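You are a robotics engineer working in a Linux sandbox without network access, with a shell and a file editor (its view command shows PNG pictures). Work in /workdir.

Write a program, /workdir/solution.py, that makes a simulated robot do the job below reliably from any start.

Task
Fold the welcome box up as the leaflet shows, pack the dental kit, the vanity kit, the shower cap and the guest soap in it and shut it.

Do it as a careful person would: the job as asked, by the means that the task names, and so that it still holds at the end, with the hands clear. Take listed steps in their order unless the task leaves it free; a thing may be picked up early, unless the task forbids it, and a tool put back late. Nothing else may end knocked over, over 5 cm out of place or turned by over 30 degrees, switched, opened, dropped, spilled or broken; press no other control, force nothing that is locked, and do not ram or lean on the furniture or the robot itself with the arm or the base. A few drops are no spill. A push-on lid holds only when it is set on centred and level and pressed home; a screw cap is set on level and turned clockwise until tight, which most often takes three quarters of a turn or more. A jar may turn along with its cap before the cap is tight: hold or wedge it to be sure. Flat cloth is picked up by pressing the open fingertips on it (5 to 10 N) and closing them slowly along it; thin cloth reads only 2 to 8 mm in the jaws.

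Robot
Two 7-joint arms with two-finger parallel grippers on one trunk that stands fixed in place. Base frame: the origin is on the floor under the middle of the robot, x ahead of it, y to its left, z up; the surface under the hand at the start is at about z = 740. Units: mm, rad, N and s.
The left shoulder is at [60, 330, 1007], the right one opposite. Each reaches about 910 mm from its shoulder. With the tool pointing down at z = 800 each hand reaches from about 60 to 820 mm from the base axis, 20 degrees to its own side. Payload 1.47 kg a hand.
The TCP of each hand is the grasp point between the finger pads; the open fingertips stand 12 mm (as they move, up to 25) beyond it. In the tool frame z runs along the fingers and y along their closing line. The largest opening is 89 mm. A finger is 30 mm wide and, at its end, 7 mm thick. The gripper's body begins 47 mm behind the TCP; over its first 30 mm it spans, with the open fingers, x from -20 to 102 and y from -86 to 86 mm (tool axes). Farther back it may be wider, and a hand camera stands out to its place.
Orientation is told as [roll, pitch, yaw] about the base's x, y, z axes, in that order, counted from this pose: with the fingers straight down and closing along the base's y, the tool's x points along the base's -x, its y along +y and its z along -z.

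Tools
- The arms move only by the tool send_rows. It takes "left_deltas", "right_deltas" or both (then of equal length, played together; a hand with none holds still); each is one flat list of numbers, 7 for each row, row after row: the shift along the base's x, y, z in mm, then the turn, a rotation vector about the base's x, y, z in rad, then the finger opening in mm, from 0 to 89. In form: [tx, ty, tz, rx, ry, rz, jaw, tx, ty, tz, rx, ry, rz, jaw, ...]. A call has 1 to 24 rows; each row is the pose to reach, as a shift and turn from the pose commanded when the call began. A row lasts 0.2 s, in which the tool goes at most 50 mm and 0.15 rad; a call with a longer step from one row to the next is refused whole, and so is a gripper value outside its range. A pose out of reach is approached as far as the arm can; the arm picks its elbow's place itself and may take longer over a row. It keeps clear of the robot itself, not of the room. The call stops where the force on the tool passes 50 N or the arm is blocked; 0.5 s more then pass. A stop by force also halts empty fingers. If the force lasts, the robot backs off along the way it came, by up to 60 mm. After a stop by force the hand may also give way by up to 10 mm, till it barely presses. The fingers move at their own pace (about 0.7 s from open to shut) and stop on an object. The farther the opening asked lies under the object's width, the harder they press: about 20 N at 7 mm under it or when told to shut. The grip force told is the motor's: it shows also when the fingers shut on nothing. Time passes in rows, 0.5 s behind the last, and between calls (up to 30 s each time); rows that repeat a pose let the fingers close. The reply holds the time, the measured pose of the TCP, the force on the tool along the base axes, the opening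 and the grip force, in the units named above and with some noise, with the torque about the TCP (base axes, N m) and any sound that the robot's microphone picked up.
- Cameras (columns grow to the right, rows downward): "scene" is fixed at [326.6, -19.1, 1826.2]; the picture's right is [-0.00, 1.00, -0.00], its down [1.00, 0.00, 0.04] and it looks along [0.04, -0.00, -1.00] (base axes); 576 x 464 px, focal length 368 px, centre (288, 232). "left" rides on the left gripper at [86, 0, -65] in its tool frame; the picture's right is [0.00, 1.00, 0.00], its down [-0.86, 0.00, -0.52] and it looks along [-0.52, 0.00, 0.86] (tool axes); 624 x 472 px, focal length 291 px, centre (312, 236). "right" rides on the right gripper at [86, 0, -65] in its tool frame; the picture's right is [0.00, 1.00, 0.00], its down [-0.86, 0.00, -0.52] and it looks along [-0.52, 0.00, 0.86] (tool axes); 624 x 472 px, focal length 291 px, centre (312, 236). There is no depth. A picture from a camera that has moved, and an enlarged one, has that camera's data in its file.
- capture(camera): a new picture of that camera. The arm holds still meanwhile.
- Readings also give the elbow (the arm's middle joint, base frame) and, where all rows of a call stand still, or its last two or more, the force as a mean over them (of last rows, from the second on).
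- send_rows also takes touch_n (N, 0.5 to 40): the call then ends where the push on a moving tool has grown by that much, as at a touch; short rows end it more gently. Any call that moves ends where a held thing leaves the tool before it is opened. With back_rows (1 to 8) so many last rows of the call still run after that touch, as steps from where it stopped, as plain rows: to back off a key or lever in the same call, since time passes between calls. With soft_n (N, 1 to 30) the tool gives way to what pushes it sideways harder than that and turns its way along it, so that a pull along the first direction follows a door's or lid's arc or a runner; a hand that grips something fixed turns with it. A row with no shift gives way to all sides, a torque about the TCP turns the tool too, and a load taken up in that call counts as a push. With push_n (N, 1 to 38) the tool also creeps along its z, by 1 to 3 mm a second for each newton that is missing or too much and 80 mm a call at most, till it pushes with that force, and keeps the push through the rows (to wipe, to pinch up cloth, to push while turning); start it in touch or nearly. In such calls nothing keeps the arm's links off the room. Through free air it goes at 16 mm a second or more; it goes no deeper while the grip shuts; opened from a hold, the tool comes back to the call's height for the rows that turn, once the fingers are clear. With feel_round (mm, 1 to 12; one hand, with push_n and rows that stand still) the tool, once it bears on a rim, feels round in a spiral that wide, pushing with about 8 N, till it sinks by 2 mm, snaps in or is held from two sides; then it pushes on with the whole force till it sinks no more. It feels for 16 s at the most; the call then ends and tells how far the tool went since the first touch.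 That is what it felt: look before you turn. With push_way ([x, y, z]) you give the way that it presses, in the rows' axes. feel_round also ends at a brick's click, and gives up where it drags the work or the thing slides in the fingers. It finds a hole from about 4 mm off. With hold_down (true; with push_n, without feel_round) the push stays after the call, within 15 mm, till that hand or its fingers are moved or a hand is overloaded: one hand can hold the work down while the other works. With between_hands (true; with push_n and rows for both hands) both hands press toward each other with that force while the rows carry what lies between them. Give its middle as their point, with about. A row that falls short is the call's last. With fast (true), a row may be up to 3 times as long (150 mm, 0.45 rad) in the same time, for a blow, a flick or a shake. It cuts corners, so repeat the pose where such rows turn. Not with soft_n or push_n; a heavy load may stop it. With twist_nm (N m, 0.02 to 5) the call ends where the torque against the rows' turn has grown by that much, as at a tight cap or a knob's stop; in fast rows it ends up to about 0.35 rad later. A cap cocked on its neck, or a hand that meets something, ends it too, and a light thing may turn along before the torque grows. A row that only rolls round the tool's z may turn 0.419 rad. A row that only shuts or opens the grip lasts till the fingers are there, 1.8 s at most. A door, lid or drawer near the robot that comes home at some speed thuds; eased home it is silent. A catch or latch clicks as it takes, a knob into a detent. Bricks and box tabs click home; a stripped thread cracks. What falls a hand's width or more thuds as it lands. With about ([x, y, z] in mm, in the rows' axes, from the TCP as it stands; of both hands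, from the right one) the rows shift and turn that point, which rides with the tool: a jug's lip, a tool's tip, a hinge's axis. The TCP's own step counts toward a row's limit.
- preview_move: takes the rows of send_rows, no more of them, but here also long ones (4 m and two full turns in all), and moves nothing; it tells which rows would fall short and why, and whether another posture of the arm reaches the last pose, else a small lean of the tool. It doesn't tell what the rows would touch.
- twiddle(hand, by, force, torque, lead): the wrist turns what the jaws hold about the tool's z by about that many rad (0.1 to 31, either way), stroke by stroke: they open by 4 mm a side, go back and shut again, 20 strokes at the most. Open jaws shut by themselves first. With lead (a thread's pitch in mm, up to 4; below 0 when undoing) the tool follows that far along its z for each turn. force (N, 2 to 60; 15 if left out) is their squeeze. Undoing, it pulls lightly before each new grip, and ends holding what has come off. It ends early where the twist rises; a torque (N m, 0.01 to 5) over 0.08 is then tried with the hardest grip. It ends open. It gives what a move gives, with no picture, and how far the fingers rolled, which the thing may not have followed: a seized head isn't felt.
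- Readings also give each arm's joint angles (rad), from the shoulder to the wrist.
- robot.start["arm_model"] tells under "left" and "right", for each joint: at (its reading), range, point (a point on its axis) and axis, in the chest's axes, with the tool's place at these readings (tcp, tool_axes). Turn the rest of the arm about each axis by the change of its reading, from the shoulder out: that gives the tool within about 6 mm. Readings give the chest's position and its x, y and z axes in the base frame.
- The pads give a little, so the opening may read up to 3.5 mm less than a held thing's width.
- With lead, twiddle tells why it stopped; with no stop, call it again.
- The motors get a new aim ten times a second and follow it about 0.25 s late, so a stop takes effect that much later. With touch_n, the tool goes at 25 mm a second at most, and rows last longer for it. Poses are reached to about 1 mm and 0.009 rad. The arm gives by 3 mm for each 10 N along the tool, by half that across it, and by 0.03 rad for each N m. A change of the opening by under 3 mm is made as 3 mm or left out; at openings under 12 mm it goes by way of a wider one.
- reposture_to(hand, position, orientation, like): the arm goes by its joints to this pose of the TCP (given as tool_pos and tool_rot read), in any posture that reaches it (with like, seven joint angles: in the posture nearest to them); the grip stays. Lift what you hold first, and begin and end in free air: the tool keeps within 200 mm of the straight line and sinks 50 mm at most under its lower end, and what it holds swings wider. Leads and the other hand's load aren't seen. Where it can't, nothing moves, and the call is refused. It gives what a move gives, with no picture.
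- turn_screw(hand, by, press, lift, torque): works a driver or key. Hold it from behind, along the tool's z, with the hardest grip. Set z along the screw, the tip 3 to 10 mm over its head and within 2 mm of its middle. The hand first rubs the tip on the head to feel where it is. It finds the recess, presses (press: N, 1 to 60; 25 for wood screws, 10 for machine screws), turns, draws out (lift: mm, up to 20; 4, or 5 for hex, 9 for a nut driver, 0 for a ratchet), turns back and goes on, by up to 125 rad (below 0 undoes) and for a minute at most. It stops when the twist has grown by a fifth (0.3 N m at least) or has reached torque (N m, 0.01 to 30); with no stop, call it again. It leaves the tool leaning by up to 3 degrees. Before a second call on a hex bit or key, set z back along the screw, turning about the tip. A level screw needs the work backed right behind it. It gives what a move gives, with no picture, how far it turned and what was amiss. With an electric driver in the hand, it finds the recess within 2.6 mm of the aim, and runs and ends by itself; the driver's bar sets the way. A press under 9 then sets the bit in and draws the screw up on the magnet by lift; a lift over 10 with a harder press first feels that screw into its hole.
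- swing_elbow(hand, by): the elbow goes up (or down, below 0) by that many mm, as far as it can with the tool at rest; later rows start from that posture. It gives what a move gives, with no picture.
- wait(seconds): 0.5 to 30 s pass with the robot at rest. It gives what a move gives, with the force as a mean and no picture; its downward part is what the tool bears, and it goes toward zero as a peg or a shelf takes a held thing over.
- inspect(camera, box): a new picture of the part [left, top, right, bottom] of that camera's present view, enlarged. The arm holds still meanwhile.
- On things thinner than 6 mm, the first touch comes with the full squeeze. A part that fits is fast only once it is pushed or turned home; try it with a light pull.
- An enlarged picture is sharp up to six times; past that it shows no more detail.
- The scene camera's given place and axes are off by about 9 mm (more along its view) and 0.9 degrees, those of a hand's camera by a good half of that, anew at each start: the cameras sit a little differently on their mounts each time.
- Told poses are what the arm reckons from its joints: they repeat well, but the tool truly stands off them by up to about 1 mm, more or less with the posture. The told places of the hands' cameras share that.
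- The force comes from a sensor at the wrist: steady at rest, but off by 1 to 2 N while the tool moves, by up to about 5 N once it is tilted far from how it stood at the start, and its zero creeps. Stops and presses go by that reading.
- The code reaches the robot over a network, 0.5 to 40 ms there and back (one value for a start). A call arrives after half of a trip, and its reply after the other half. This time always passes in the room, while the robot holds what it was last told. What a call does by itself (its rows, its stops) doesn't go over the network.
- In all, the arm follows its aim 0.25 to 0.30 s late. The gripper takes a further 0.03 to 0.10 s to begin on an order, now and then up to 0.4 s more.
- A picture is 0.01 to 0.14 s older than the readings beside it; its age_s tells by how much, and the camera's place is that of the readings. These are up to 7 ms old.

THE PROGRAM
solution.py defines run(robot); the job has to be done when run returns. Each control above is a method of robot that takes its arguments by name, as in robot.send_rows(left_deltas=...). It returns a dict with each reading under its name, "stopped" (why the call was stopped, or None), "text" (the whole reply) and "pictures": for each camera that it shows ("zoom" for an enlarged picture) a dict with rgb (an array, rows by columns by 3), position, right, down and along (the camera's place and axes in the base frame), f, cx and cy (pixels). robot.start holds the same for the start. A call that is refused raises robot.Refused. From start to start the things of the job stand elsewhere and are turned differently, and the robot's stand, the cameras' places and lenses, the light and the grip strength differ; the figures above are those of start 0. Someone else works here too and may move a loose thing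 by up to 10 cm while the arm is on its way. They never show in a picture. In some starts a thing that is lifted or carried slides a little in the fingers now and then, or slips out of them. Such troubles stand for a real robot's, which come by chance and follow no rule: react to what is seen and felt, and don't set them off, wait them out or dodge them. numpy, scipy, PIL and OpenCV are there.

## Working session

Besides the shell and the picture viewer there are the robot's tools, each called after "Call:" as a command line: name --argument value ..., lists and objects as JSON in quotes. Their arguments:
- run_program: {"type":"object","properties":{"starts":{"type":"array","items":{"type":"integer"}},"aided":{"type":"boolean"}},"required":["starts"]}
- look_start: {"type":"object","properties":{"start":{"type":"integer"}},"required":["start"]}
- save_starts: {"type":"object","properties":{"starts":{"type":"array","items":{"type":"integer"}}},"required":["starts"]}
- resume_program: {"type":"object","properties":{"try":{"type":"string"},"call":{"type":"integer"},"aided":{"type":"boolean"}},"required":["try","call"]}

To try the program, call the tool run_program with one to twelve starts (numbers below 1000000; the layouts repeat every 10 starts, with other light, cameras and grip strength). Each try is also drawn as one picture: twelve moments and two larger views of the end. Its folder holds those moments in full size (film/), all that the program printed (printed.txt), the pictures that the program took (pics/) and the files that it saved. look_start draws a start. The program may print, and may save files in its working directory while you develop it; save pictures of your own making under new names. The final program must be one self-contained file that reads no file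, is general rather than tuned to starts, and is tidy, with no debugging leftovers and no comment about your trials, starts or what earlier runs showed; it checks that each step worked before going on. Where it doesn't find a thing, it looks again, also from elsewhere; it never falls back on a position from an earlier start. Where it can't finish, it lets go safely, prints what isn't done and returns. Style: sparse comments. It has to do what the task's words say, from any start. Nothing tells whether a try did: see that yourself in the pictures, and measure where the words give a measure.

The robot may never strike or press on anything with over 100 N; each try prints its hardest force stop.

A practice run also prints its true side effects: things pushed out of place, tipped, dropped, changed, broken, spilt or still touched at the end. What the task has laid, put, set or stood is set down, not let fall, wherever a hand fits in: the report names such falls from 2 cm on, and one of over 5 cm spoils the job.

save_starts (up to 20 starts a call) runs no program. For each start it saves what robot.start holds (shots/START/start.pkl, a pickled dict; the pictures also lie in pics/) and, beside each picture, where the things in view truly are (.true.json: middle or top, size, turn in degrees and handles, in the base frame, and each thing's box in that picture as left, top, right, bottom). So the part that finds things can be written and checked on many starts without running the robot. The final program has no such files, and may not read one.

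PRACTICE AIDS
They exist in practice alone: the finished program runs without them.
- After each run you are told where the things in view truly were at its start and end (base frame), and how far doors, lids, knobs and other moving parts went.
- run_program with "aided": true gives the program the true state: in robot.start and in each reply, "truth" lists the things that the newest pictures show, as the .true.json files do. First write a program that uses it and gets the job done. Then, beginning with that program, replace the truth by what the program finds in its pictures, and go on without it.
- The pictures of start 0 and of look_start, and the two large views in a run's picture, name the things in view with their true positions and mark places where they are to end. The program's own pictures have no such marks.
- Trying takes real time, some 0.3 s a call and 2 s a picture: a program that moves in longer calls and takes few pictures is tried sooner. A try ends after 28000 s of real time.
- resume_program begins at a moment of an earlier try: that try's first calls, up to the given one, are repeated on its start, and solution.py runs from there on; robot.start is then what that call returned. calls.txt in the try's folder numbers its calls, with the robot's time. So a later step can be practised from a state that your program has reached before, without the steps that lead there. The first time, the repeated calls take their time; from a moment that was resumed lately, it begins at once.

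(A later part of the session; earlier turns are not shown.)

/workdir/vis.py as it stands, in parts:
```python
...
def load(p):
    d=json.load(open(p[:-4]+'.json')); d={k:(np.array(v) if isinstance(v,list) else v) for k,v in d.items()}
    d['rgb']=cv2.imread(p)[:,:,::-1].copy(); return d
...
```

Call:
run_program --starts '[20,21,22,23,24,25,26,27,28,29]' --aided true

```text
start 20: the program ran to its end; ended at 36 s after 26 calls; force stops 0; side effects: none; picture: runs/035_start20/film.png
truly, at the start (base frame, mm): welcome box middle [432.0, -39.0, 741.0], turned -81.0 degrees; dental kit middle [541.0, -299.0, 749.0], turned 64.0 degrees; welcome box inside top [433.0, -39.0, 742.0], turned -81.0 degrees; vanity kit middle [386.0, -393.0, 749.0], turned -180.0 degrees; shower cap middle [618.0, 246.0, 749.0], turned 68.0 degrees; guest soap middle [347.0, 252.0, 749.0], turned 49.0 degrees; welcome box left side middle [414.0, 82.0, 741.0], turned to 0.0 degrees (shut 90.0, open 0.0); welcome box left back ear middle [508.0, 95.0, 741.0], turned to 0.0 degrees (shut 90.0, open 0.0); welcome box left front ear middle [318.0, 67.0, 741.0], turned to -0.0 degrees (shut 90.0, open 0.0); welcome box right side middle [450.0, -160.0, 741.0], turned to 0.0 degrees (shut 90.0, open 0.0); welcome box left lid wing middle [604.0, 100.0, 741.0], turned to 0.0 degrees (shut 90.0, open 0.0); welcome box right front ear middle [354.0, -174.0, 741.0], turned to -0.0 degrees (shut 90.0, open 0.0); welcome box back wall middle [526.0, -25.0, 741.0], turned to -0.0 degrees (shut 90.0, open 0.0); welcome box right back ear middle [544.0, -146.0, 741.0], turned to 0.0 degrees (shut 90.0, open 0.0); welcome box front wall middle [337.0, -53.0, 741.0], turned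 to -0.0 degrees (shut 90.0, open 0.0); welcome box lid middle [617.0, -11.0, 741.0], turned to -0.0 degrees (shut 90.0, open 0.0)
truly, at the end (base frame, mm): welcome box middle [432.0, -39.0, 741.0], turned -81.0 degrees; dental kit middle [541.0, -299.0, 749.0], turned 64.0 degrees; welcome box inside top [433.0, -39.0, 742.0], turned -81.0 degrees; vanity kit middle [386.0, -393.0, 749.0], turned -180.0 degrees; shower cap middle [618.0, 246.0, 749.0], turned 68.0 degrees; guest soap middle [347.0, 252.0, 749.0], turned 49.0 degrees; welcome box right front ear middle [354.0, -174.0, 741.0], turned to -0.0 degrees (shut 90.0, open 0.0); welcome box right side middle [450.0, -160.0, 741.0], turned to 0.0 degrees (shut 90.0, open 0.0)
truly, parts that move: welcome box left side turns from 90 (shut) to 0 (open) degrees: 0 at the start, 0 to 0 on the way, 0 at the end; welcome box left back ear turns from 90 (shut) to 0 (open) degrees: 0 at the start, 0 to 0 on the way, 0 at the end; welcome box left front ear turns from 90 (shut) to 0 (open) degrees: -0 at the start, -0 to -0 on the way, -0 at the end; welcome box right side turns from 90 (shut) to 0 (open) degrees: 0 at the start, 0 to 0 on the way, 0 at the end; welcome box left lid wing turns from 90 (shut) to 0 (open) degrees: 0 at the start, 0 to 0 on the way, 0 at the end; welcome box right front ear turns from 90 (shut) to 0 (open) degrees: -0 at the start, -0 to -0 on the way, -0 at the end; welcome box back wall turns from 90 (shut) to 0 (open) degrees: -0 at the start, -0 to -0 on the way, -0 at the end; welcome box right back ear turns from 90 (shut) to 0 (open) degrees: 0 at the start, 0 to 0 on the way, 0 at the end
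park scene 2.2
blank-180 right 5.0
blank-80 right 8.2
blank10 right 11.2
edge right 13.0
side right 15.9
blank-180 left 22.0
blank-80 left 26.0
blank10 left 29.0
edge left 31.3
side left 34.3
end scene 35.9

start 21: the program ran to its end; ended at 38 s after 26 calls; force stops 0; side effects: none; picture: runs/035_start21/film.png
truly, at the start (base frame, mm): welcome box middle [532.0, -36.0, 741.0], turned -99.0 degrees; dental kit middle [653.0, -293.0, 749.0], turned -50.0 degrees; welcome box inside top [533.0, -37.0, 742.0], turned -99.0 degrees; vanity kit middle [532.0, -319.0, 749.0], turned 63.0 degrees; shower cap middle [671.0, 208.0, 749.0], turned -153.0 degrees; guest soap middle [515.0, 182.0, 749.0], turned 1.0 degrees; welcome box left front ear middle [455.0, 99.0, 741.0], turned to -0.0 degrees (shut 90.0, open 0.0); welcome box right front ear middle [418.0, -142.0, 741.0], turned to -0.0 degrees (shut 90.0, open 0.0); welcome box left side middle [551.0, 84.0, 741.0], turned to 0.0 degrees (shut 90.0, open 0.0); welcome box right side middle [514.0, -157.0, 741.0], turned to 0.0 degrees (shut 90.0, open 0.0); welcome box wall top middle [410.0, -18.0, 741.0], turned to -0.0 degrees (shut 90.0, open 0.0); welcome box inner wall middle [382.0, -13.0, 741.0], turned to -0.0 degrees (shut 90.0, open 0.0); welcome box front wall middle [438.0, -22.0, 741.0], turned to -0.0 degrees (shut 90.0, open 0.0); welcome box left back ear middle [645.0, 69.0, 741.0], turned to 0.0 degrees (shut 90.0, open 0.0); welcome box right back ear middle [608.0, -171.0, 741.0], turned to 0.0 degrees (shut 90.0, open 0.0); welcome box back wall middle [627.0, -51.0, 741.0], turned to -0.0 degrees (shut 90.0, open 0.0)
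truly, at the end (base frame, mm): welcome box middle [532.0, -36.0, 741.0], turned -99.0 degrees; dental kit middle [653.0, -293.0, 749.0], turned -50.0 degrees; welcome box inside top [533.0, -37.0, 742.0], turned -99.0 degrees; vanity kit middle [532.0, -319.0, 749.0], turned 63.0 degrees; shower cap middle [671.0, 208.0, 749.0], turned -153.0 degrees; guest soap middle [515.0, 182.0, 749.0], turned 1.0 degrees
truly, parts that move: welcome box left front ear turns from 90 (shut) to 0 (open) degrees: -0 at the start, -0 to -0 on the way, -0 at the end; welcome box right front ear turns from 90 (shut) to 0 (open) degrees: -0 at the start, -0 to -0 on the way, -0 at the end; welcome box left side turns from 90 (shut) to 0 (open) degrees: 0 at the start, 0 to 0 on the way, 0 at the end; welcome box right side turns from 90 (shut) to 0 (open) degrees: 0 at the start, 0 to 0 on the way, 0 at the end; welcome box wall top turns from 90 (shut) to 0 (open) degrees: -0 at the start, -0 to -0 on the way, -0 at the end; welcome box inner wall turns from 90 (shut) to 0 (open) degrees: -0 at the start, -0 to -0 on the way, -0 at the end; welcome box front wall turns from 90 (shut) to 0 (open) degrees: -0 at the start, -0 to -0 on the way, -0 at the end; welcome box left back ear turns from 90 (shut) to 0 (open) degrees: 0 at the start, 0 to 0 on the way, 0 at the end
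park scene 2.8
blank-180 right 5.6
blank-80 right 8.8
blank10 right 11.9
edge right 14.1
side right 17.1
blank-180 left 22.7
blank-80 left 26.7
blank10 left 29.9
edge left 32.4
side left 35.4
end scene 37.8

start 22: the program ran to its end; ended at 35 s after 26 calls; force stops 0; side effects: none; picture: runs/035_start22/film.png
truly, at the start (base frame, mm): welcome box middle [588.0, 59.0, 741.0], turned -149.0 degrees; dental kit middle [590.0, -317.0, 749.0], turned -55.0 degrees; welcome box inside top [588.0, 58.0, 742.0], turned -149.0 degrees; vanity kit middle [416.0, -156.0, 749.0], turned -4.0 degrees; shower cap middle [693.0, 366.0, 749.0], turned 111.0 degrees; guest soap middle [580.0, 298.0, 749.0], turned -32.0 degrees; welcome box inner wall middle [509.0, 189.0, 741.0], turned to -0.0 degrees (shut 90.0, open 0.0); welcome box wall top middle [523.0, 165.0, 741.0], turned to -0.0 degrees (shut 90.0, open 0.0); welcome box front wall middle [538.0, 141.0, 741.0], turned to -0.0 degrees (shut 90.0, open 0.0); welcome box right front ear middle [434.0, 79.0, 741.0], turned to -0.0 degrees (shut 90.0, open 0.0); welcome box left front ear middle [642.0, 205.0, 741.0], turned to -0.0 degrees (shut 90.0, open 0.0); welcome box right back ear middle [533.0, -85.0, 741.0], turned to 0.0 degrees (shut 90.0, open 0.0); welcome box right lid wing middle [591.0, -163.0, 741.0], turned to 0.0 degrees (shut 90.0, open 0.0); welcome box right side middle [484.0, -4.0, 741.0], turned to 0.0 degrees (shut 90.0, open 0.0); welcome box left side middle [692.0, 123.0, 741.0], turned to 0.0 degrees (shut 90.0, open 0.0); welcome box back wall middle [638.0, -23.0, 741.0], turned to -0.0 degrees (shut 90.0, open 0.0)
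truly, at the end (base frame, mm): welcome box middle [588.0, 59.0, 741.0], turned -149.0 degrees; dental kit middle [590.0, -317.0, 749.0], turned -55.0 degrees; welcome box inside top [588.0, 58.0, 742.0], turned -149.0 degrees; vanity kit middle [416.0, -156.0, 749.0], turned -4.0 degrees; shower cap middle [693.0, 366.0, 749.0], turned 111.0 degrees; guest soap middle [580.0, 298.0, 749.0], turned -32.0 degrees; welcome box inner wall middle [509.0, 189.0, 741.0], turned to -0.0 degrees (shut 90.0, open 0.0)
truly, parts that move: welcome box inner wall turns from 90 (shut) to 0 (open) degrees: -0 at the start, -0 to -0 on the way, -0 at the end; welcome box wall top turns from 90 (shut) to 0 (open) degrees: -0 at the start, -0 to -0 on the way, -0 at the end; welcome box front wall turns from 90 (shut) to 0 (open) degrees: -0 at the start, -0 to -0 on the way, -0 at the end; welcome box right front ear turns from 90 (shut) to 0 (open) degrees: -0 at the start, -0 to -0 on the way, -0 at the end; welcome box left front ear turns from 90 (shut) to 0 (open) degrees: -0 at the start, -0 to -0 on the way, -0 at the end; welcome box right back ear turns from 90 (shut) to 0 (open) degrees: 0 at the start, 0 to 0 on the way, 0 at the end; welcome box right lid wing turns from 90 (shut) to 0 (open) degrees: 0 at the start, 0 to 0 on the way, 0 at the end; welcome box right side turns from 90 (shut) to 0 (open) degrees: 0 at the start, 0 to 0 on the way, 0 at the end
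park scene 2.8
blank-180 right 6.7
NOTE right hand out of reach, approached as far as the arm can row 5 (row 5: joint 1 at its end (1 is at the shoulder); short by 4.0 mm and 0.07 rad)
blank-80 right 9.2
NOTE right hand out of reach, approached as far as the arm can row 1 (row 1: joint 1 at its end (1 is at the shoulder); short by 2.0 mm and 0.105 rad)
blank10 right 10.0
edge right 14.4
side right 17.6
blank-180 left 23.0
NOTE left hand out of reach, approached as far as the arm can row 11 (row 11: joint 1 at its end (1 is at the shoulder); short by 5.0 mm and 0.122 rad)
blank-80 left 25.8
NOTE left hand out of reach, approached as far as the arm can row 4 (row 4: joint 1 at its end (1 is at the shoulder); short by 1.0 mm and 0.052 rad)
blank10 left 27.3
edge left 30.1
side left 33.1
end scene 34.7

start 23: the program ran to its end; ended at 35 s after 26 calls; force stops 0; side effects: none; picture: runs/035_start23/film.png
truly, at the start (base frame, mm): welcome box middle [527.0, -48.0, 741.0], turned -83.0 degrees; dental kit middle [467.0, -350.0, 749.0], turned -90.0 degrees; welcome box inside top [528.0, -48.0, 742.0], turned -83.0 degrees; vanity kit middle [619.0, -374.0, 749.0], turned -93.0 degrees; shower cap middle [488.0, 225.0, 749.0], turned 31.0 degrees; guest soap middle [665.0, 168.0, 749.0], turned -113.0 degrees; welcome box left front ear middle [417.0, 62.0, 741.0], turned to -0.0 degrees (shut 90.0, open 0.0); welcome box left side middle [513.0, 73.0, 741.0], turned to 0.0 degrees (shut 90.0, open 0.0); welcome box right front ear middle [445.0, -180.0, 741.0], turned to -0.0 degrees (shut 90.0, open 0.0); welcome box left back ear middle [607.0, 84.0, 741.0], turned to 0.0 degrees (shut 90.0, open 0.0); welcome box right side middle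 [541.0, -169.0, 741.0], turned to 0.0 degrees (shut 90.0, open 0.0); welcome box front wall middle [432.0, -59.0, 741.0], turned to -0.0 degrees (shut 90.0, open 0.0); welcome box wall top middle [404.0, -62.0, 741.0], turned to -0.0 degrees (shut 90.0, open 0.0); welcome box inner wall middle [376.0, -66.0, 741.0], turned to -0.0 degrees (shut 90.0, open 0.0); welcome box back wall middle [622.0, -37.0, 741.0], turned to -0.0 degrees (shut 90.0, open 0.0); welcome box left lid wing middle [704.0, 86.0, 741.0], turned to 0.0 degrees (shut 90.0, open 0.0)
truly, at the end (base frame, mm): welcome box middle [527.0, -48.0, 741.0], turned -83.0 degrees; dental kit middle [467.0, -350.0, 749.0], turned -90.0 degrees; welcome box inside top [528.0, -48.0, 742.0], turned -83.0 degrees; vanity kit middle [619.0, -374.0, 749.0], turned -93.0 degrees; shower cap middle [488.0, 225.0, 749.0], turned 31.0 degrees; guest soap middle [665.0, 168.0, 749.0], turned -113.0 degrees; welcome box right front ear middle [445.0, -180.0, 741.0], turned to -0.0 degrees (shut 90.0, open 0.0)
truly, parts that move: welcome box left front ear turns from 90 (shut) to 0 (open) degrees: -0 at the start, -0 to -0 on the way, -0 at the end; welcome box left side turns from 90 (shut) to 0 (open) degrees: 0 at the start, 0 to 0 on the way, 0 at the end; welcome box right front ear turns from 90 (shut) to 0 (open) degrees: -0 at the start, -0 to -0 on the way, -0 at the end; welcome box left back ear turns from 90 (shut) to 0 (open) degrees: 0 at the start, 0 to 0 on the way, 0 at the end; welcome box right side turns from 90 (shut) to 0 (open) degrees: 0 at the start, 0 to 0 on the way, 0 at the end; welcome box front wall turns from 90 (shut) to 0 (open) degrees: -0 at the start, -0 to -0 on the way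, -0 at the end; welcome box wall top turns from 90 (shut) to 0 (open) degrees: -0 at the start, -0 to -0 on the way, -0 at the end; welcome box inner wall turns from 90 (shut) to 0 (open) degrees: -0 at the start, -0 to -0 on the way, -0 at the end
park scene 2.2
blank-180 right 5.1
blank-80 right 8.4
blank10 right 11.4
edge right 13.5
side right 16.5
blank-180 left 21.4
blank-80 left 24.6
blank10 left 27.6
edge left 30.2
side left 33.3
end scene 35.0

start 24: the program ran to its end; ended at 40 s after 26 calls; force stops 0; side effects: none; picture: runs/035_start24/film.png
truly, at the start (base frame, mm): welcome box middle [511.0, -1.0, 741.0], turned -123.0 degrees; dental kit middle [603.0, -432.0, 749.0], turned 5.0 degrees; welcome box inside top [512.0, -2.0, 742.0], turned -123.0 degrees; vanity kit middle [442.0, -257.0, 749.0], turned -66.0 degrees; shower cap middle [447.0, 244.0, 749.0], turned -160.0 degrees; guest soap middle [655.0, 248.0, 749.0], turned -12.0 degrees; welcome box left front ear middle [498.0, 153.0, 741.0], turned to -0.0 degrees (shut 90.0, open 0.0); welcome box inner wall middle [384.0, 82.0, 741.0], turned to -0.0 degrees (shut 90.0, open 0.0); welcome box wall top middle [408.0, 67.0, 741.0], turned to -0.0 degrees (shut 90.0, open 0.0); welcome box front wall middle [431.0, 51.0, 741.0], turned to -0.0 degrees (shut 90.0, open 0.0); welcome box right side middle [444.0, -103.0, 741.0], turned to 0.0 degrees (shut 90.0, open 0.0); welcome box left side middle [578.0, 101.0, 741.0], turned to 0.0 degrees (shut 90.0, open 0.0); welcome box right back ear middle [524.0, -155.0, 741.0], turned to 0.0 degrees (shut 90.0, open 0.0); welcome box right front ear middle [364.0, -50.0, 741.0], turned to -0.0 degrees (shut 90.0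, open 0.0); welcome box right lid wing middle [609.0, -200.0, 741.0], turned to 0.0 degrees (shut 90.0, open 0.0); welcome box back wall middle [591.0, -54.0, 741.0], turned to -0.0 degrees (shut 90.0, open 0.0)
truly, at the end (base frame, mm): welcome box middle [511.0, -1.0, 741.0], turned -123.0 degrees; dental kit middle [603.0, -432.0, 749.0], turned 5.0 degrees; welcome box inside top [512.0, -2.0, 742.0], turned -123.0 degrees; vanity kit middle [442.0, -257.0, 749.0], turned -66.0 degrees; shower cap middle [447.0, 244.0, 749.0], turned -160.0 degrees; guest soap middle [655.0, 248.0, 749.0], turned -12.0 degrees
truly, parts that move: welcome box left front ear turns from 90 (shut) to 0 (open) degrees: -0 at the start, -0 to -0 on the way, -0 at the end; welcome box inner wall turns from 90 (shut) to 0 (open) degrees: -0 at the start, -0 to -0 on the way, -0 at the end; welcome box wall top turns from 90 (shut) to 0 (open) degrees: -0 at the start, -0 to -0 on the way, -0 at the end; welcome box front wall turns from 90 (shut) to 0 (open) degrees: -0 at the start, -0 to -0 on the way, -0 at the end; welcome box right side turns from 90 (shut) to 0 (open) degrees: 0 at the start, 0 to 0 on the way, 0 at the end; welcome box left side turns from 90 (shut) to 0 (open) degrees: 0 at the start, 0 to 0 on the way, 0 at the end; welcome box right back ear turns from 90 (shut) to 0 (open) degrees: 0 at the start, 0 to 0 on the way, 0 at the end; welcome box right front ear turns from 90 (shut) to 0 (open) degrees: -0 at the start, -0 to -0 on the way, -0 at the end
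park scene 2.8
blank-180 right 5.8
blank-80 right 9.2
blank10 right 12.2
edge right 14.5
side right 17.5
blank-180 left 23.7
blank-80 left 27.8
blank10 left 30.8
edge left 33.8
side left 37.6
end scene 40.1

start 25: the program ran to its end; ended at 35 s after 26 calls; force stops 0; side effects: none; picture: runs/035_start25/film.png
truly, at the start (base frame, mm): welcome box middle [653.0, 84.0, 741.0], turned 71.0 degrees; dental kit middle [479.0, -176.0, 749.0], turned -160.0 degrees; welcome box inside top [652.0, 85.0, 742.0], turned 71.0 degrees; vanity kit middle [625.0, -197.0, 749.0], turned -35.0 degrees; shower cap middle [620.0, 326.0, 749.0], turned 107.0 degrees; guest soap middle [487.0, 339.0, 749.0], turned -20.0 degrees; welcome box right lid wing middle [508.0, 252.0, 741.0], turned to 0.0 degrees (shut 90.0, open 0.0); welcome box lid flap middle [392.0, 172.0, 741.0], turned to 0.0 degrees (shut 90.0, open 0.0); welcome box lid middle [475.0, 144.0, 741.0], turned to 0.0 degrees (shut 90.0, open 0.0); welcome box right back ear middle [602.0, 230.0, 741.0], turned to 0.0 degrees (shut 90.0, open 0.0); welcome box back wall middle [563.0, 115.0, 741.0], turned to -0.0 degrees (shut 90.0, open 0.0); welcome box left back ear middle [524.0, -1.0, 741.0], turned to 0.0 degrees (shut 90.0, open 0.0); welcome box left lid wing middle [436.0, 39.0, 741.0], turned to 0.0 degrees (shut 90.0, open 0.0); welcome box left side middle [614.0, -31.0, 741.0], turned to 0.0 degrees (shut 90.0, open 0.0); welcome box right side middle [692.0, 200.0, 741.0], turned to 0.0 degrees (shut 90.0, open 0.0); welcome box left front ear middle [706.0, -62.0, 741.0], turned to -0.0 degrees (shut 90.0, open 0.0)
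truly, at the end (base frame, mm): welcome box middle [653.0, 84.0, 741.0], turned 71.0 degrees; dental kit middle [479.0, -176.0, 749.0], turned -160.0 degrees; welcome box inside top [652.0, 85.0, 742.0], turned 71.0 degrees; vanity kit middle [625.0, -197.0, 749.0], turned -35.0 degrees; shower cap middle [620.0, 326.0, 749.0], turned 107.0 degrees; guest soap middle [487.0, 339.0, 749.0], turned -20.0 degrees; welcome box right lid wing middle [508.0, 252.0, 741.0], turned to 0.0 degrees (shut 90.0, open 0.0); welcome box lid flap middle [392.0, 172.0, 741.0], turned to 0.0 degrees (shut 90.0, open 0.0); welcome box right back ear middle [602.0, 230.0, 741.0], turned to 0.0 degrees (shut 90.0, open 0.0)
truly, parts that move: welcome box right lid wing turns from 90 (shut) to 0 (open) degrees: 0 at the start, 0 to 0 on the way, 0 at the end; welcome box lid flap turns from 90 (shut) to 0 (open) degrees: 0 at the start, 0 to 0 on the way, 0 at the end; welcome box lid turns from 90 (shut) to 0 (open) degrees: 0 at the start, 0 to 0 on the way, 0 at the end; welcome box right back ear turns from 90 (shut) to 0 (open) degrees: 0 at the start, 0 to 0 on the way, 0 at the end; welcome box back wall turns from 90 (shut) to 0 (open) degrees: -0 at the start, -0 to -0 on the way, -0 at the end; welcome box left back ear turns from 90 (shut) to 0 (open) degrees: 0 at the start, 0 to 0 on the way, 0 at the end; welcome box left lid wing turns from 90 (shut) to 0 (open) degrees: 0 at the start, 0 to 0 on the way, 0 at the end; welcome box left side turns from 90 (shut) to 0 (open) degrees: 0 at the start, 0 to 0 on the way, 0 at the end
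park scene 3.0
blank-180 right 6.6
NOTE right hand out of reach, approached as far as the arm can row 7 (row 7: the arm is stretched; short by 3.0 mm and 0.052 rad)
blank-80 right 9.1
NOTE right hand out of reach, approached as far as the arm can row 3 (row 3: the arm is stretched; short by 5.0 mm and 0.14 rad)
blank10 right 10.4
edge right 15.1
side right 18.1
blank-180 left 22.2
blank-80 left 25.4
blank10 left 28.4
edge left 30.5
side left 33.5
end scene 35.0

start 26: the program ran to its end; ended at 35 s after 26 calls; force stops 0; side effects: none; picture: runs/035_start26/film.png
truly, at the start (base frame, mm): welcome box middle [551.0, -107.0, 741.0], turned -103.0 degrees; dental kit middle [571.0, -400.0, 749.0], turned -74.0 degrees; welcome box inside top [552.0, -108.0, 742.0], turned -103.0 degrees; vanity kit middle [697.0, -367.0, 749.0], turned 63.0 degrees; shower cap middle [611.0, 118.0, 749.0], turned -25.0 degrees; guest soap middle [524.0, 218.0, 749.0], turned 151.0 degrees; welcome box right side middle [524.0, -226.0, 741.0], turned to 0.0 degrees (shut 90.0, open 0.0); welcome box right back ear middle [617.0, -247.0, 741.0], turned to 0.0 degrees (shut 90.0, open 0.0); welcome box right front ear middle [430.0, -205.0, 741.0], turned to -0.0 degrees (shut 90.0, open 0.0); welcome box right lid wing middle [713.0, -260.0, 741.0], turned to 0.0 degrees (shut 90.0, open 0.0); welcome box left front ear middle [484.0, 33.0, 741.0], turned to -0.0 degrees (shut 90.0, open 0.0); welcome box back wall middle [645.0, -129.0, 741.0], turned to -0.0 degrees (shut 90.0, open 0.0); welcome box inner wall middle [403.0, -74.0, 741.0], turned to -0.0 degrees (shut 90.0, open 0.0); welcome box front wall middle [458.0, -86.0, 741.0], turned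 to -0.0 degrees (shut 90.0, open 0.0); welcome box wall top middle [430.0, -80.0, 741.0], turned to -0.0 degrees (shut 90.0, open 0.0); welcome box lid middle [734.0, -149.0, 741.0], turned to 0.0 degrees (shut 90.0, open 0.0)
truly, at the end (base frame, mm): welcome box middle [551.0, -107.0, 741.0], turned -103.0 degrees; dental kit middle [571.0, -400.0, 749.0], turned -74.0 degrees; welcome box inside top [552.0, -108.0, 742.0], turned -103.0 degrees; vanity kit middle [697.0, -367.0, 749.0], turned 63.0 degrees; shower cap middle [611.0, 118.0, 749.0], turned -25.0 degrees; guest soap middle [524.0, 218.0, 749.0], turned 151.0 degrees; welcome box right front ear middle [430.0, -205.0, 741.0], turned to -0.0 degrees (shut 90.0, open 0.0); welcome box right side middle [524.0, -226.0, 741.0], turned to 0.0 degrees (shut 90.0, open 0.0); welcome box right back ear middle [617.0, -247.0, 741.0], turned to 0.0 degrees (shut 90.0, open 0.0)
truly, parts that move: welcome box right side turns from 90 (shut) to 0 (open) degrees: 0 at the start, 0 to 0 on the way, 0 at the end; welcome box right back ear turns from 90 (shut) to 0 (open) degrees: 0 at the start, 0 to 0 on the way, 0 at the end; welcome box right front ear turns from 90 (shut) to 0 (open) degrees: -0 at the start, -0 to -0 on the way, -0 at the end; welcome box right lid wing turns from 90 (shut) to 0 (open) degrees: 0 at the start, 0 to 0 on the way, 0 at the end; welcome box left front ear turns from 90 (shut) to 0 (open) degrees: -0 at the start, -0 to -0 on the way, -0 at the end; welcome box back wall turns from 90 (shut) to 0 (open) degrees: -0 at the start, -0 to -0 on the way, -0 at the end; welcome box inner wall turns from 90 (shut) to 0 (open) degrees: -0 at the start, -0 to -0 on the way, -0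 at the end; welcome box front wall turns from 90 (shut) to 0 (open) degrees: -0 at the start, -0 to -0 on the way, -0 at the end
park scene 3.4
blank-180 right 5.9
blank-80 right 9.2
blank10 right 12.2
edge right 14.1
side right 17.1
blank-180 left 22.3
NOTE left hand out of reach, approached as far as the arm can row 6 (row 6: the arm is stretched; short by 7.0 mm and 0.14 rad)
blank-80 left 24.3
NOTE left hand out of reach, approached as far as the arm can row 2 (row 2: the arm is stretched; short by 3.0 mm and 0.07 rad)
blank10 left 25.3
edge left 29.6
side left 33.4
end scene 35.1

start 27: the program ran to its end; ended at 36 s after 26 calls; force stops 0; side effects: none; picture: runs/035_start27/film.png
truly, at the start (base frame, mm): welcome box middle [519.0, -65.0, 741.0], turned -74.0 degrees; dental kit middle [482.0, -303.0, 749.0], turned -175.0 degrees; welcome box inside top [520.0, -65.0, 742.0], turned -74.0 degrees; vanity kit middle [671.0, -302.0, 749.0], turned 21.0 degrees; shower cap middle [512.0, 167.0, 749.0], turned 72.0 degrees; guest soap middle [423.0, 315.0, 749.0], turned 120.0 degrees; welcome box left front ear middle [393.0, 25.0, 741.0], turned to -0.0 degrees (shut 90.0, open 0.0); welcome box left side middle [485.0, 52.0, 741.0], turned to 0.0 degrees (shut 90.0, open 0.0); welcome box right front ear middle [460.0, -209.0, 741.0], turned to -0.0 degrees (shut 90.0, open 0.0); welcome box inner wall middle [373.0, -107.0, 741.0], turned to -0.0 degrees (shut 90.0, open 0.0); welcome box wall top middle [400.0, -99.0, 741.0], turned to -0.0 degrees (shut 90.0, open 0.0); welcome box front wall middle [427.0, -91.0, 741.0], turned to -0.0 degrees (shut 90.0, open 0.0); welcome box right side middle [553.0, -182.0, 741.0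], turned to 0.0 degrees (shut 90.0, open 0.0); welcome box left back ear middle [577.0, 78.0, 741.0], turned to 0.0 degrees (shut 90.0, open 0.0); welcome box back wall middle [611.0, -38.0, 741.0], turned to -0.0 degrees (shut 90.0, open 0.0); welcome box right back ear middle [644.0, -156.0, 741.0], turned to 0.0 degrees (shut 90.0, open 0.0)
truly, at the end (base frame, mm): welcome box middle [519.0, -65.0, 741.0], turned -74.0 degrees; dental kit middle [482.0, -303.0, 749.0], turned -175.0 degrees; welcome box inside top [520.0, -65.0, 742.0], turned -74.0 degrees; vanity kit middle [671.0, -302.0, 749.0], turned 21.0 degrees; shower cap middle [512.0, 167.0, 749.0], turned 72.0 degrees; guest soap middle [423.0, 315.0, 749.0], turned 120.0 degrees; welcome box right front ear middle [460.0, -209.0, 741.0], turned to -0.0 degrees (shut 90.0, open 0.0); welcome box right side middle [553.0, -182.0, 741.0], turned to 0.0 degrees (shut 90.0, open 0.0)
truly, parts that move: welcome box left front ear turns from 90 (shut) to 0 (open) degrees: -0 at the start, -0 to -0 on the way, -0 at the end; welcome box left side turns from 90 (shut) to 0 (open) degrees: 0 at the start, 0 to 0 on the way, 0 at the end; welcome box right front ear turns from 90 (shut) to 0 (open) degrees: -0 at the start, -0 to -0 on the way, -0 at the end; welcome box inner wall turns from 90 (shut) to 0 (open) degrees: -0 at the start, -0 to -0 on the way, -0 at the end; welcome box wall top turns from 90 (shut) to 0 (open) degrees: -0 at the start, -0 to -0 on the way, -0 at the end; welcome box front wall turns from 90 (shut) to 0 (open) degrees: -0 at the start, -0 to -0 on the way, -0 at the end; welcome box right side turns from 90 (shut) to 0 (open) degrees: 0 at the start, 0 to 0 on the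 way, 0 at the end; welcome box left back ear turns from 90 (shut) to 0 (open) degrees: 0 at the start, 0 to 0 on the way, 0 at the end
park scene 2.4
blank-180 right 5.2
blank-80 right 8.4
blank10 right 11.4
edge right 13.6
side right 16.6
blank-180 left 21.4
blank-80 left 24.6
blank10 left 27.6
edge left 30.8
side left 34.5
end scene 36.1

start 28: the program ran to its end; ended at 38 s after 26 calls; force stops 0; side effects: none; picture: runs/035_start28/film.png
truly, at the start (base frame, mm): welcome box middle [559.0, 17.0, 741.0], turned -61.0 degrees; dental kit middle [500.0, -188.0, 751.0], turned -123.0 degrees; welcome box inside top [560.0, 17.0, 742.0], turned -61.0 degrees; vanity kit middle [747.0, -275.0, 749.0], turned -32.0 degrees; shower cap middle [613.0, 306.0, 749.0], turned 28.0 degrees; guest soap middle [539.0, 389.0, 749.0], turned -73.0 degrees; welcome box right front ear middle [534.0, -137.0, 741.0], turned to -0.0 degrees (shut 90.0, open 0.0); welcome box inner wall middle [426.0, -58.0, 741.0], turned to 0.0 degrees (shut 90.0, open 0.0); welcome box wall top middle [451.0, -44.0, 741.0], turned to 0.0 degrees (shut 90.0, open 0.0); welcome box front wall middle [476.0, -30.0, 741.0], turned to -0.0 degrees (shut 90.0, open 0.0); welcome box left back ear middle [583.0, 169.0, 741.0], turned to 0.0 degrees (shut 90.0, open 0.0); welcome box left lid wing middle [671.0, 208.0, 741.0], turned to 0.0 degrees (shut 90.0, open 0.0); welcome box right side middle [619.0, -90.0, 741.0], turned to -0.0 degrees (shut 90.0, open 0.0); welcome box left side middle [499.0, 123.0, 741.0], turned to -0.0 degrees (shut 90.0, open 0.0); welcome box left front ear middle [415.0, 76.0, 741.0], turned to -0.0 degrees (shut 90.0, open 0.0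); welcome box right back ear middle [701.0, -43.0, 741.0], turned to 0.0 degrees (shut 90.0, open 0.0)
truly, at the end (base frame, mm): welcome box middle [559.0, 17.0, 741.0], turned -61.0 degrees; dental kit middle [500.0, -188.0, 751.0], turned -123.0 degrees; welcome box inside top [560.0, 17.0, 742.0], turned -61.0 degrees; vanity kit middle [747.0, -275.0, 749.0], turned -32.0 degrees; shower cap middle [613.0, 306.0, 749.0], turned 28.0 degrees; guest soap middle [539.0, 389.0, 749.0], turned -73.0 degrees
truly, parts that move: welcome box right front ear turns from 90 (shut) to 0 (open) degrees: -0 at the start, -0 to -0 on the way, -0 at the end; welcome box inner wall turns from 90 (shut) to 0 (open) degrees: 0 at the start, 0 to 0 on the way, 0 at the end; welcome box wall top turns from 90 (shut) to 0 (open) degrees: 0 at the start, 0 to 0 on the way, 0 at the end; welcome box front wall turns from 90 (shut) to 0 (open) degrees: -0 at the start, -0 to -0 on the way, -0 at the end; welcome box left back ear turns from 90 (shut) to 0 (open) degrees: 0 at the start, 0 to 0 on the way, 0 at the end; welcome box left lid wing turns from 90 (shut) to 0 (open) degrees: 0 at the start, 0 to 0 on the way, 0 at the end; welcome box right side turns from 90 (shut) to 0 (open) degrees: -0 at the start, -0 to -0 on the way, -0 at the end; welcome box left side turns from 90 (shut) to 0 (open) degrees: -0 at the start, -0 to -0 on the way, -0 at the end
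park scene 2.8
blank-180 right 7.1
NOTE right hand out of reach, approached as far as the arm can row 2 (row 2: joint 1 at its end (1 is at the shoulder); short by 6.0 mm and 0.122 rad)
blank-80 right 8.1
NOTE right hand out of reach, approached as far as the arm can row 2 (row 2: joint 1 at its end (1 is at the shoulder); short by 2.0 mm and 0.105 rad)
blank10 right 9.2
edge right 14.0
side right 17.2
blank-180 left 23.2
blank-80 left 27.3
blank10 left 30.3
edge left 32.7
side left 35.9
end scene 37.5

start 29: the program ran to its end; ended at 35 s after 26 calls; force stops 0; side effects: none; picture: runs/035_start29/film.png
truly, at the start (base frame, mm): welcome box middle [545.0, 40.0, 741.0], turned -109.0 degrees; dental kit middle [618.0, -251.0, 749.0], turned 20.0 degrees; welcome box inside top [546.0, 39.0, 742.0], turned -109.0 degrees; vanity kit middle [433.0, -168.0, 749.0], turned -75.0 degrees; shower cap middle [459.0, 390.0, 749.0], turned -52.0 degrees; guest soap middle [541.0, 343.0, 749.0], turned -100.0 degrees; welcome box right side middle [506.0, -76.0, 741.0], turned to 0.0 degrees (shut 90.0, open 0.0); welcome box right front ear middle [414.0, -45.0, 741.0], turned to -0.0 degrees (shut 90.0, open 0.0); welcome box right back ear middle [596.0, -106.0, 741.0], turned to 0.0 degrees (shut 90.0, open 0.0); welcome box front wall middle [454.0, 70.0, 741.0], turned to -0.0 degrees (shut 90.0, open 0.0); welcome box wall top middle [427.0, 79.0, 741.0], turned to -0.0 degrees (shut 90.0, open 0.0); welcome box inner wall middle [401.0, 88.0, 741.0], turned to -0.0 degrees (shut 90.0, open 0.0); welcome box left front ear middle [492.0, 186.0, 741.0], turned to -0.0 degrees (shut 90.0, open 0.0); welcome box back wall middle [635.0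, 9.0, 741.0], turned to -0.0 degrees (shut 90.0, open 0.0); welcome box right lid wing middle [690.0, -128.0, 741.0], turned to 0.0 degrees (shut 90.0, open 0.0); welcome box left side middle [584.0, 155.0, 741.0], turned to 0.0 degrees (shut 90.0, open 0.0)
truly, at the end (base frame, mm): welcome box middle [545.0, 40.0, 741.0], turned -109.0 degrees; dental kit middle [618.0, -251.0, 749.0], turned 20.0 degrees; welcome box inside top [546.0, 39.0, 742.0], turned -109.0 degrees; vanity kit middle [433.0, -168.0, 749.0], turned -75.0 degrees; shower cap middle [459.0, 390.0, 749.0], turned -52.0 degrees; guest soap middle [541.0, 343.0, 749.0], turned -100.0 degrees; welcome box left front ear middle [492.0, 186.0, 741.0], turned to -0.0 degrees (shut 90.0, open 0.0)
truly, parts that move: welcome box right side turns from 90 (shut) to 0 (open) degrees: 0 at the start, 0 to 0 on the way, 0 at the end; welcome box right front ear turns from 90 (shut) to 0 (open) degrees: -0 at the start, -0 to -0 on the way, -0 at the end; welcome box right back ear turns from 90 (shut) to 0 (open) degrees: 0 at the start, 0 to 0 on the way, 0 at the end; welcome box front wall turns from 90 (shut) to 0 (open) degrees: -0 at the start, -0 to -0 on the way, -0 at the end; welcome box wall top turns from 90 (shut) to 0 (open) degrees: -0 at the start, -0 to -0 on the way, -0 at the end; welcome box inner wall turns from 90 (shut) to 0 (open) degrees: -0 at the start, -0 to -0 on the way, -0 at the end; welcome box left front ear turns from 90 (shut) to 0 (open) degrees: -0 at the start, -0 to -0 on the way, -0 at the end; welcome box back wall turns from 90 (shut) to 0 (open) degrees: -0 at the start, -0 to -0 on the way, -0 at the end
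park scene 2.4
blank-180 right 5.4
blank-80 right 8.6
blank10 right 11.9
edge right 14.3
side right 17.3
blank-180 left 21.7
blank-80 left 24.9
blank10 left 28.0
edge left 30.3
side left 33.3
end scene 34.9
```

```bash
cd /workdir && python3 - <<'E'
import pickle,numpy as np,cv2
ims=[]
for k in (21,27):
    for tag,c,p,r in pickle.load(open(f'runs/035_start{k}/survey.pkl','rb'))[:10]:
        im=cv2.resize(p['rgb'][:,:,::-1],(400,305),interpolation=cv2.INTER_AREA).copy(); cv2.putText(im,f'{k} {tag} {c}',(4,16),0,0.5,(0,255,255),1); ims.append(im)
cv2.imwrite('tmp/m.png',np.vstack([np.hstack(ims[i:i+5]) for i in range(0,20,5)]))
E
```

```text
(no output)
```

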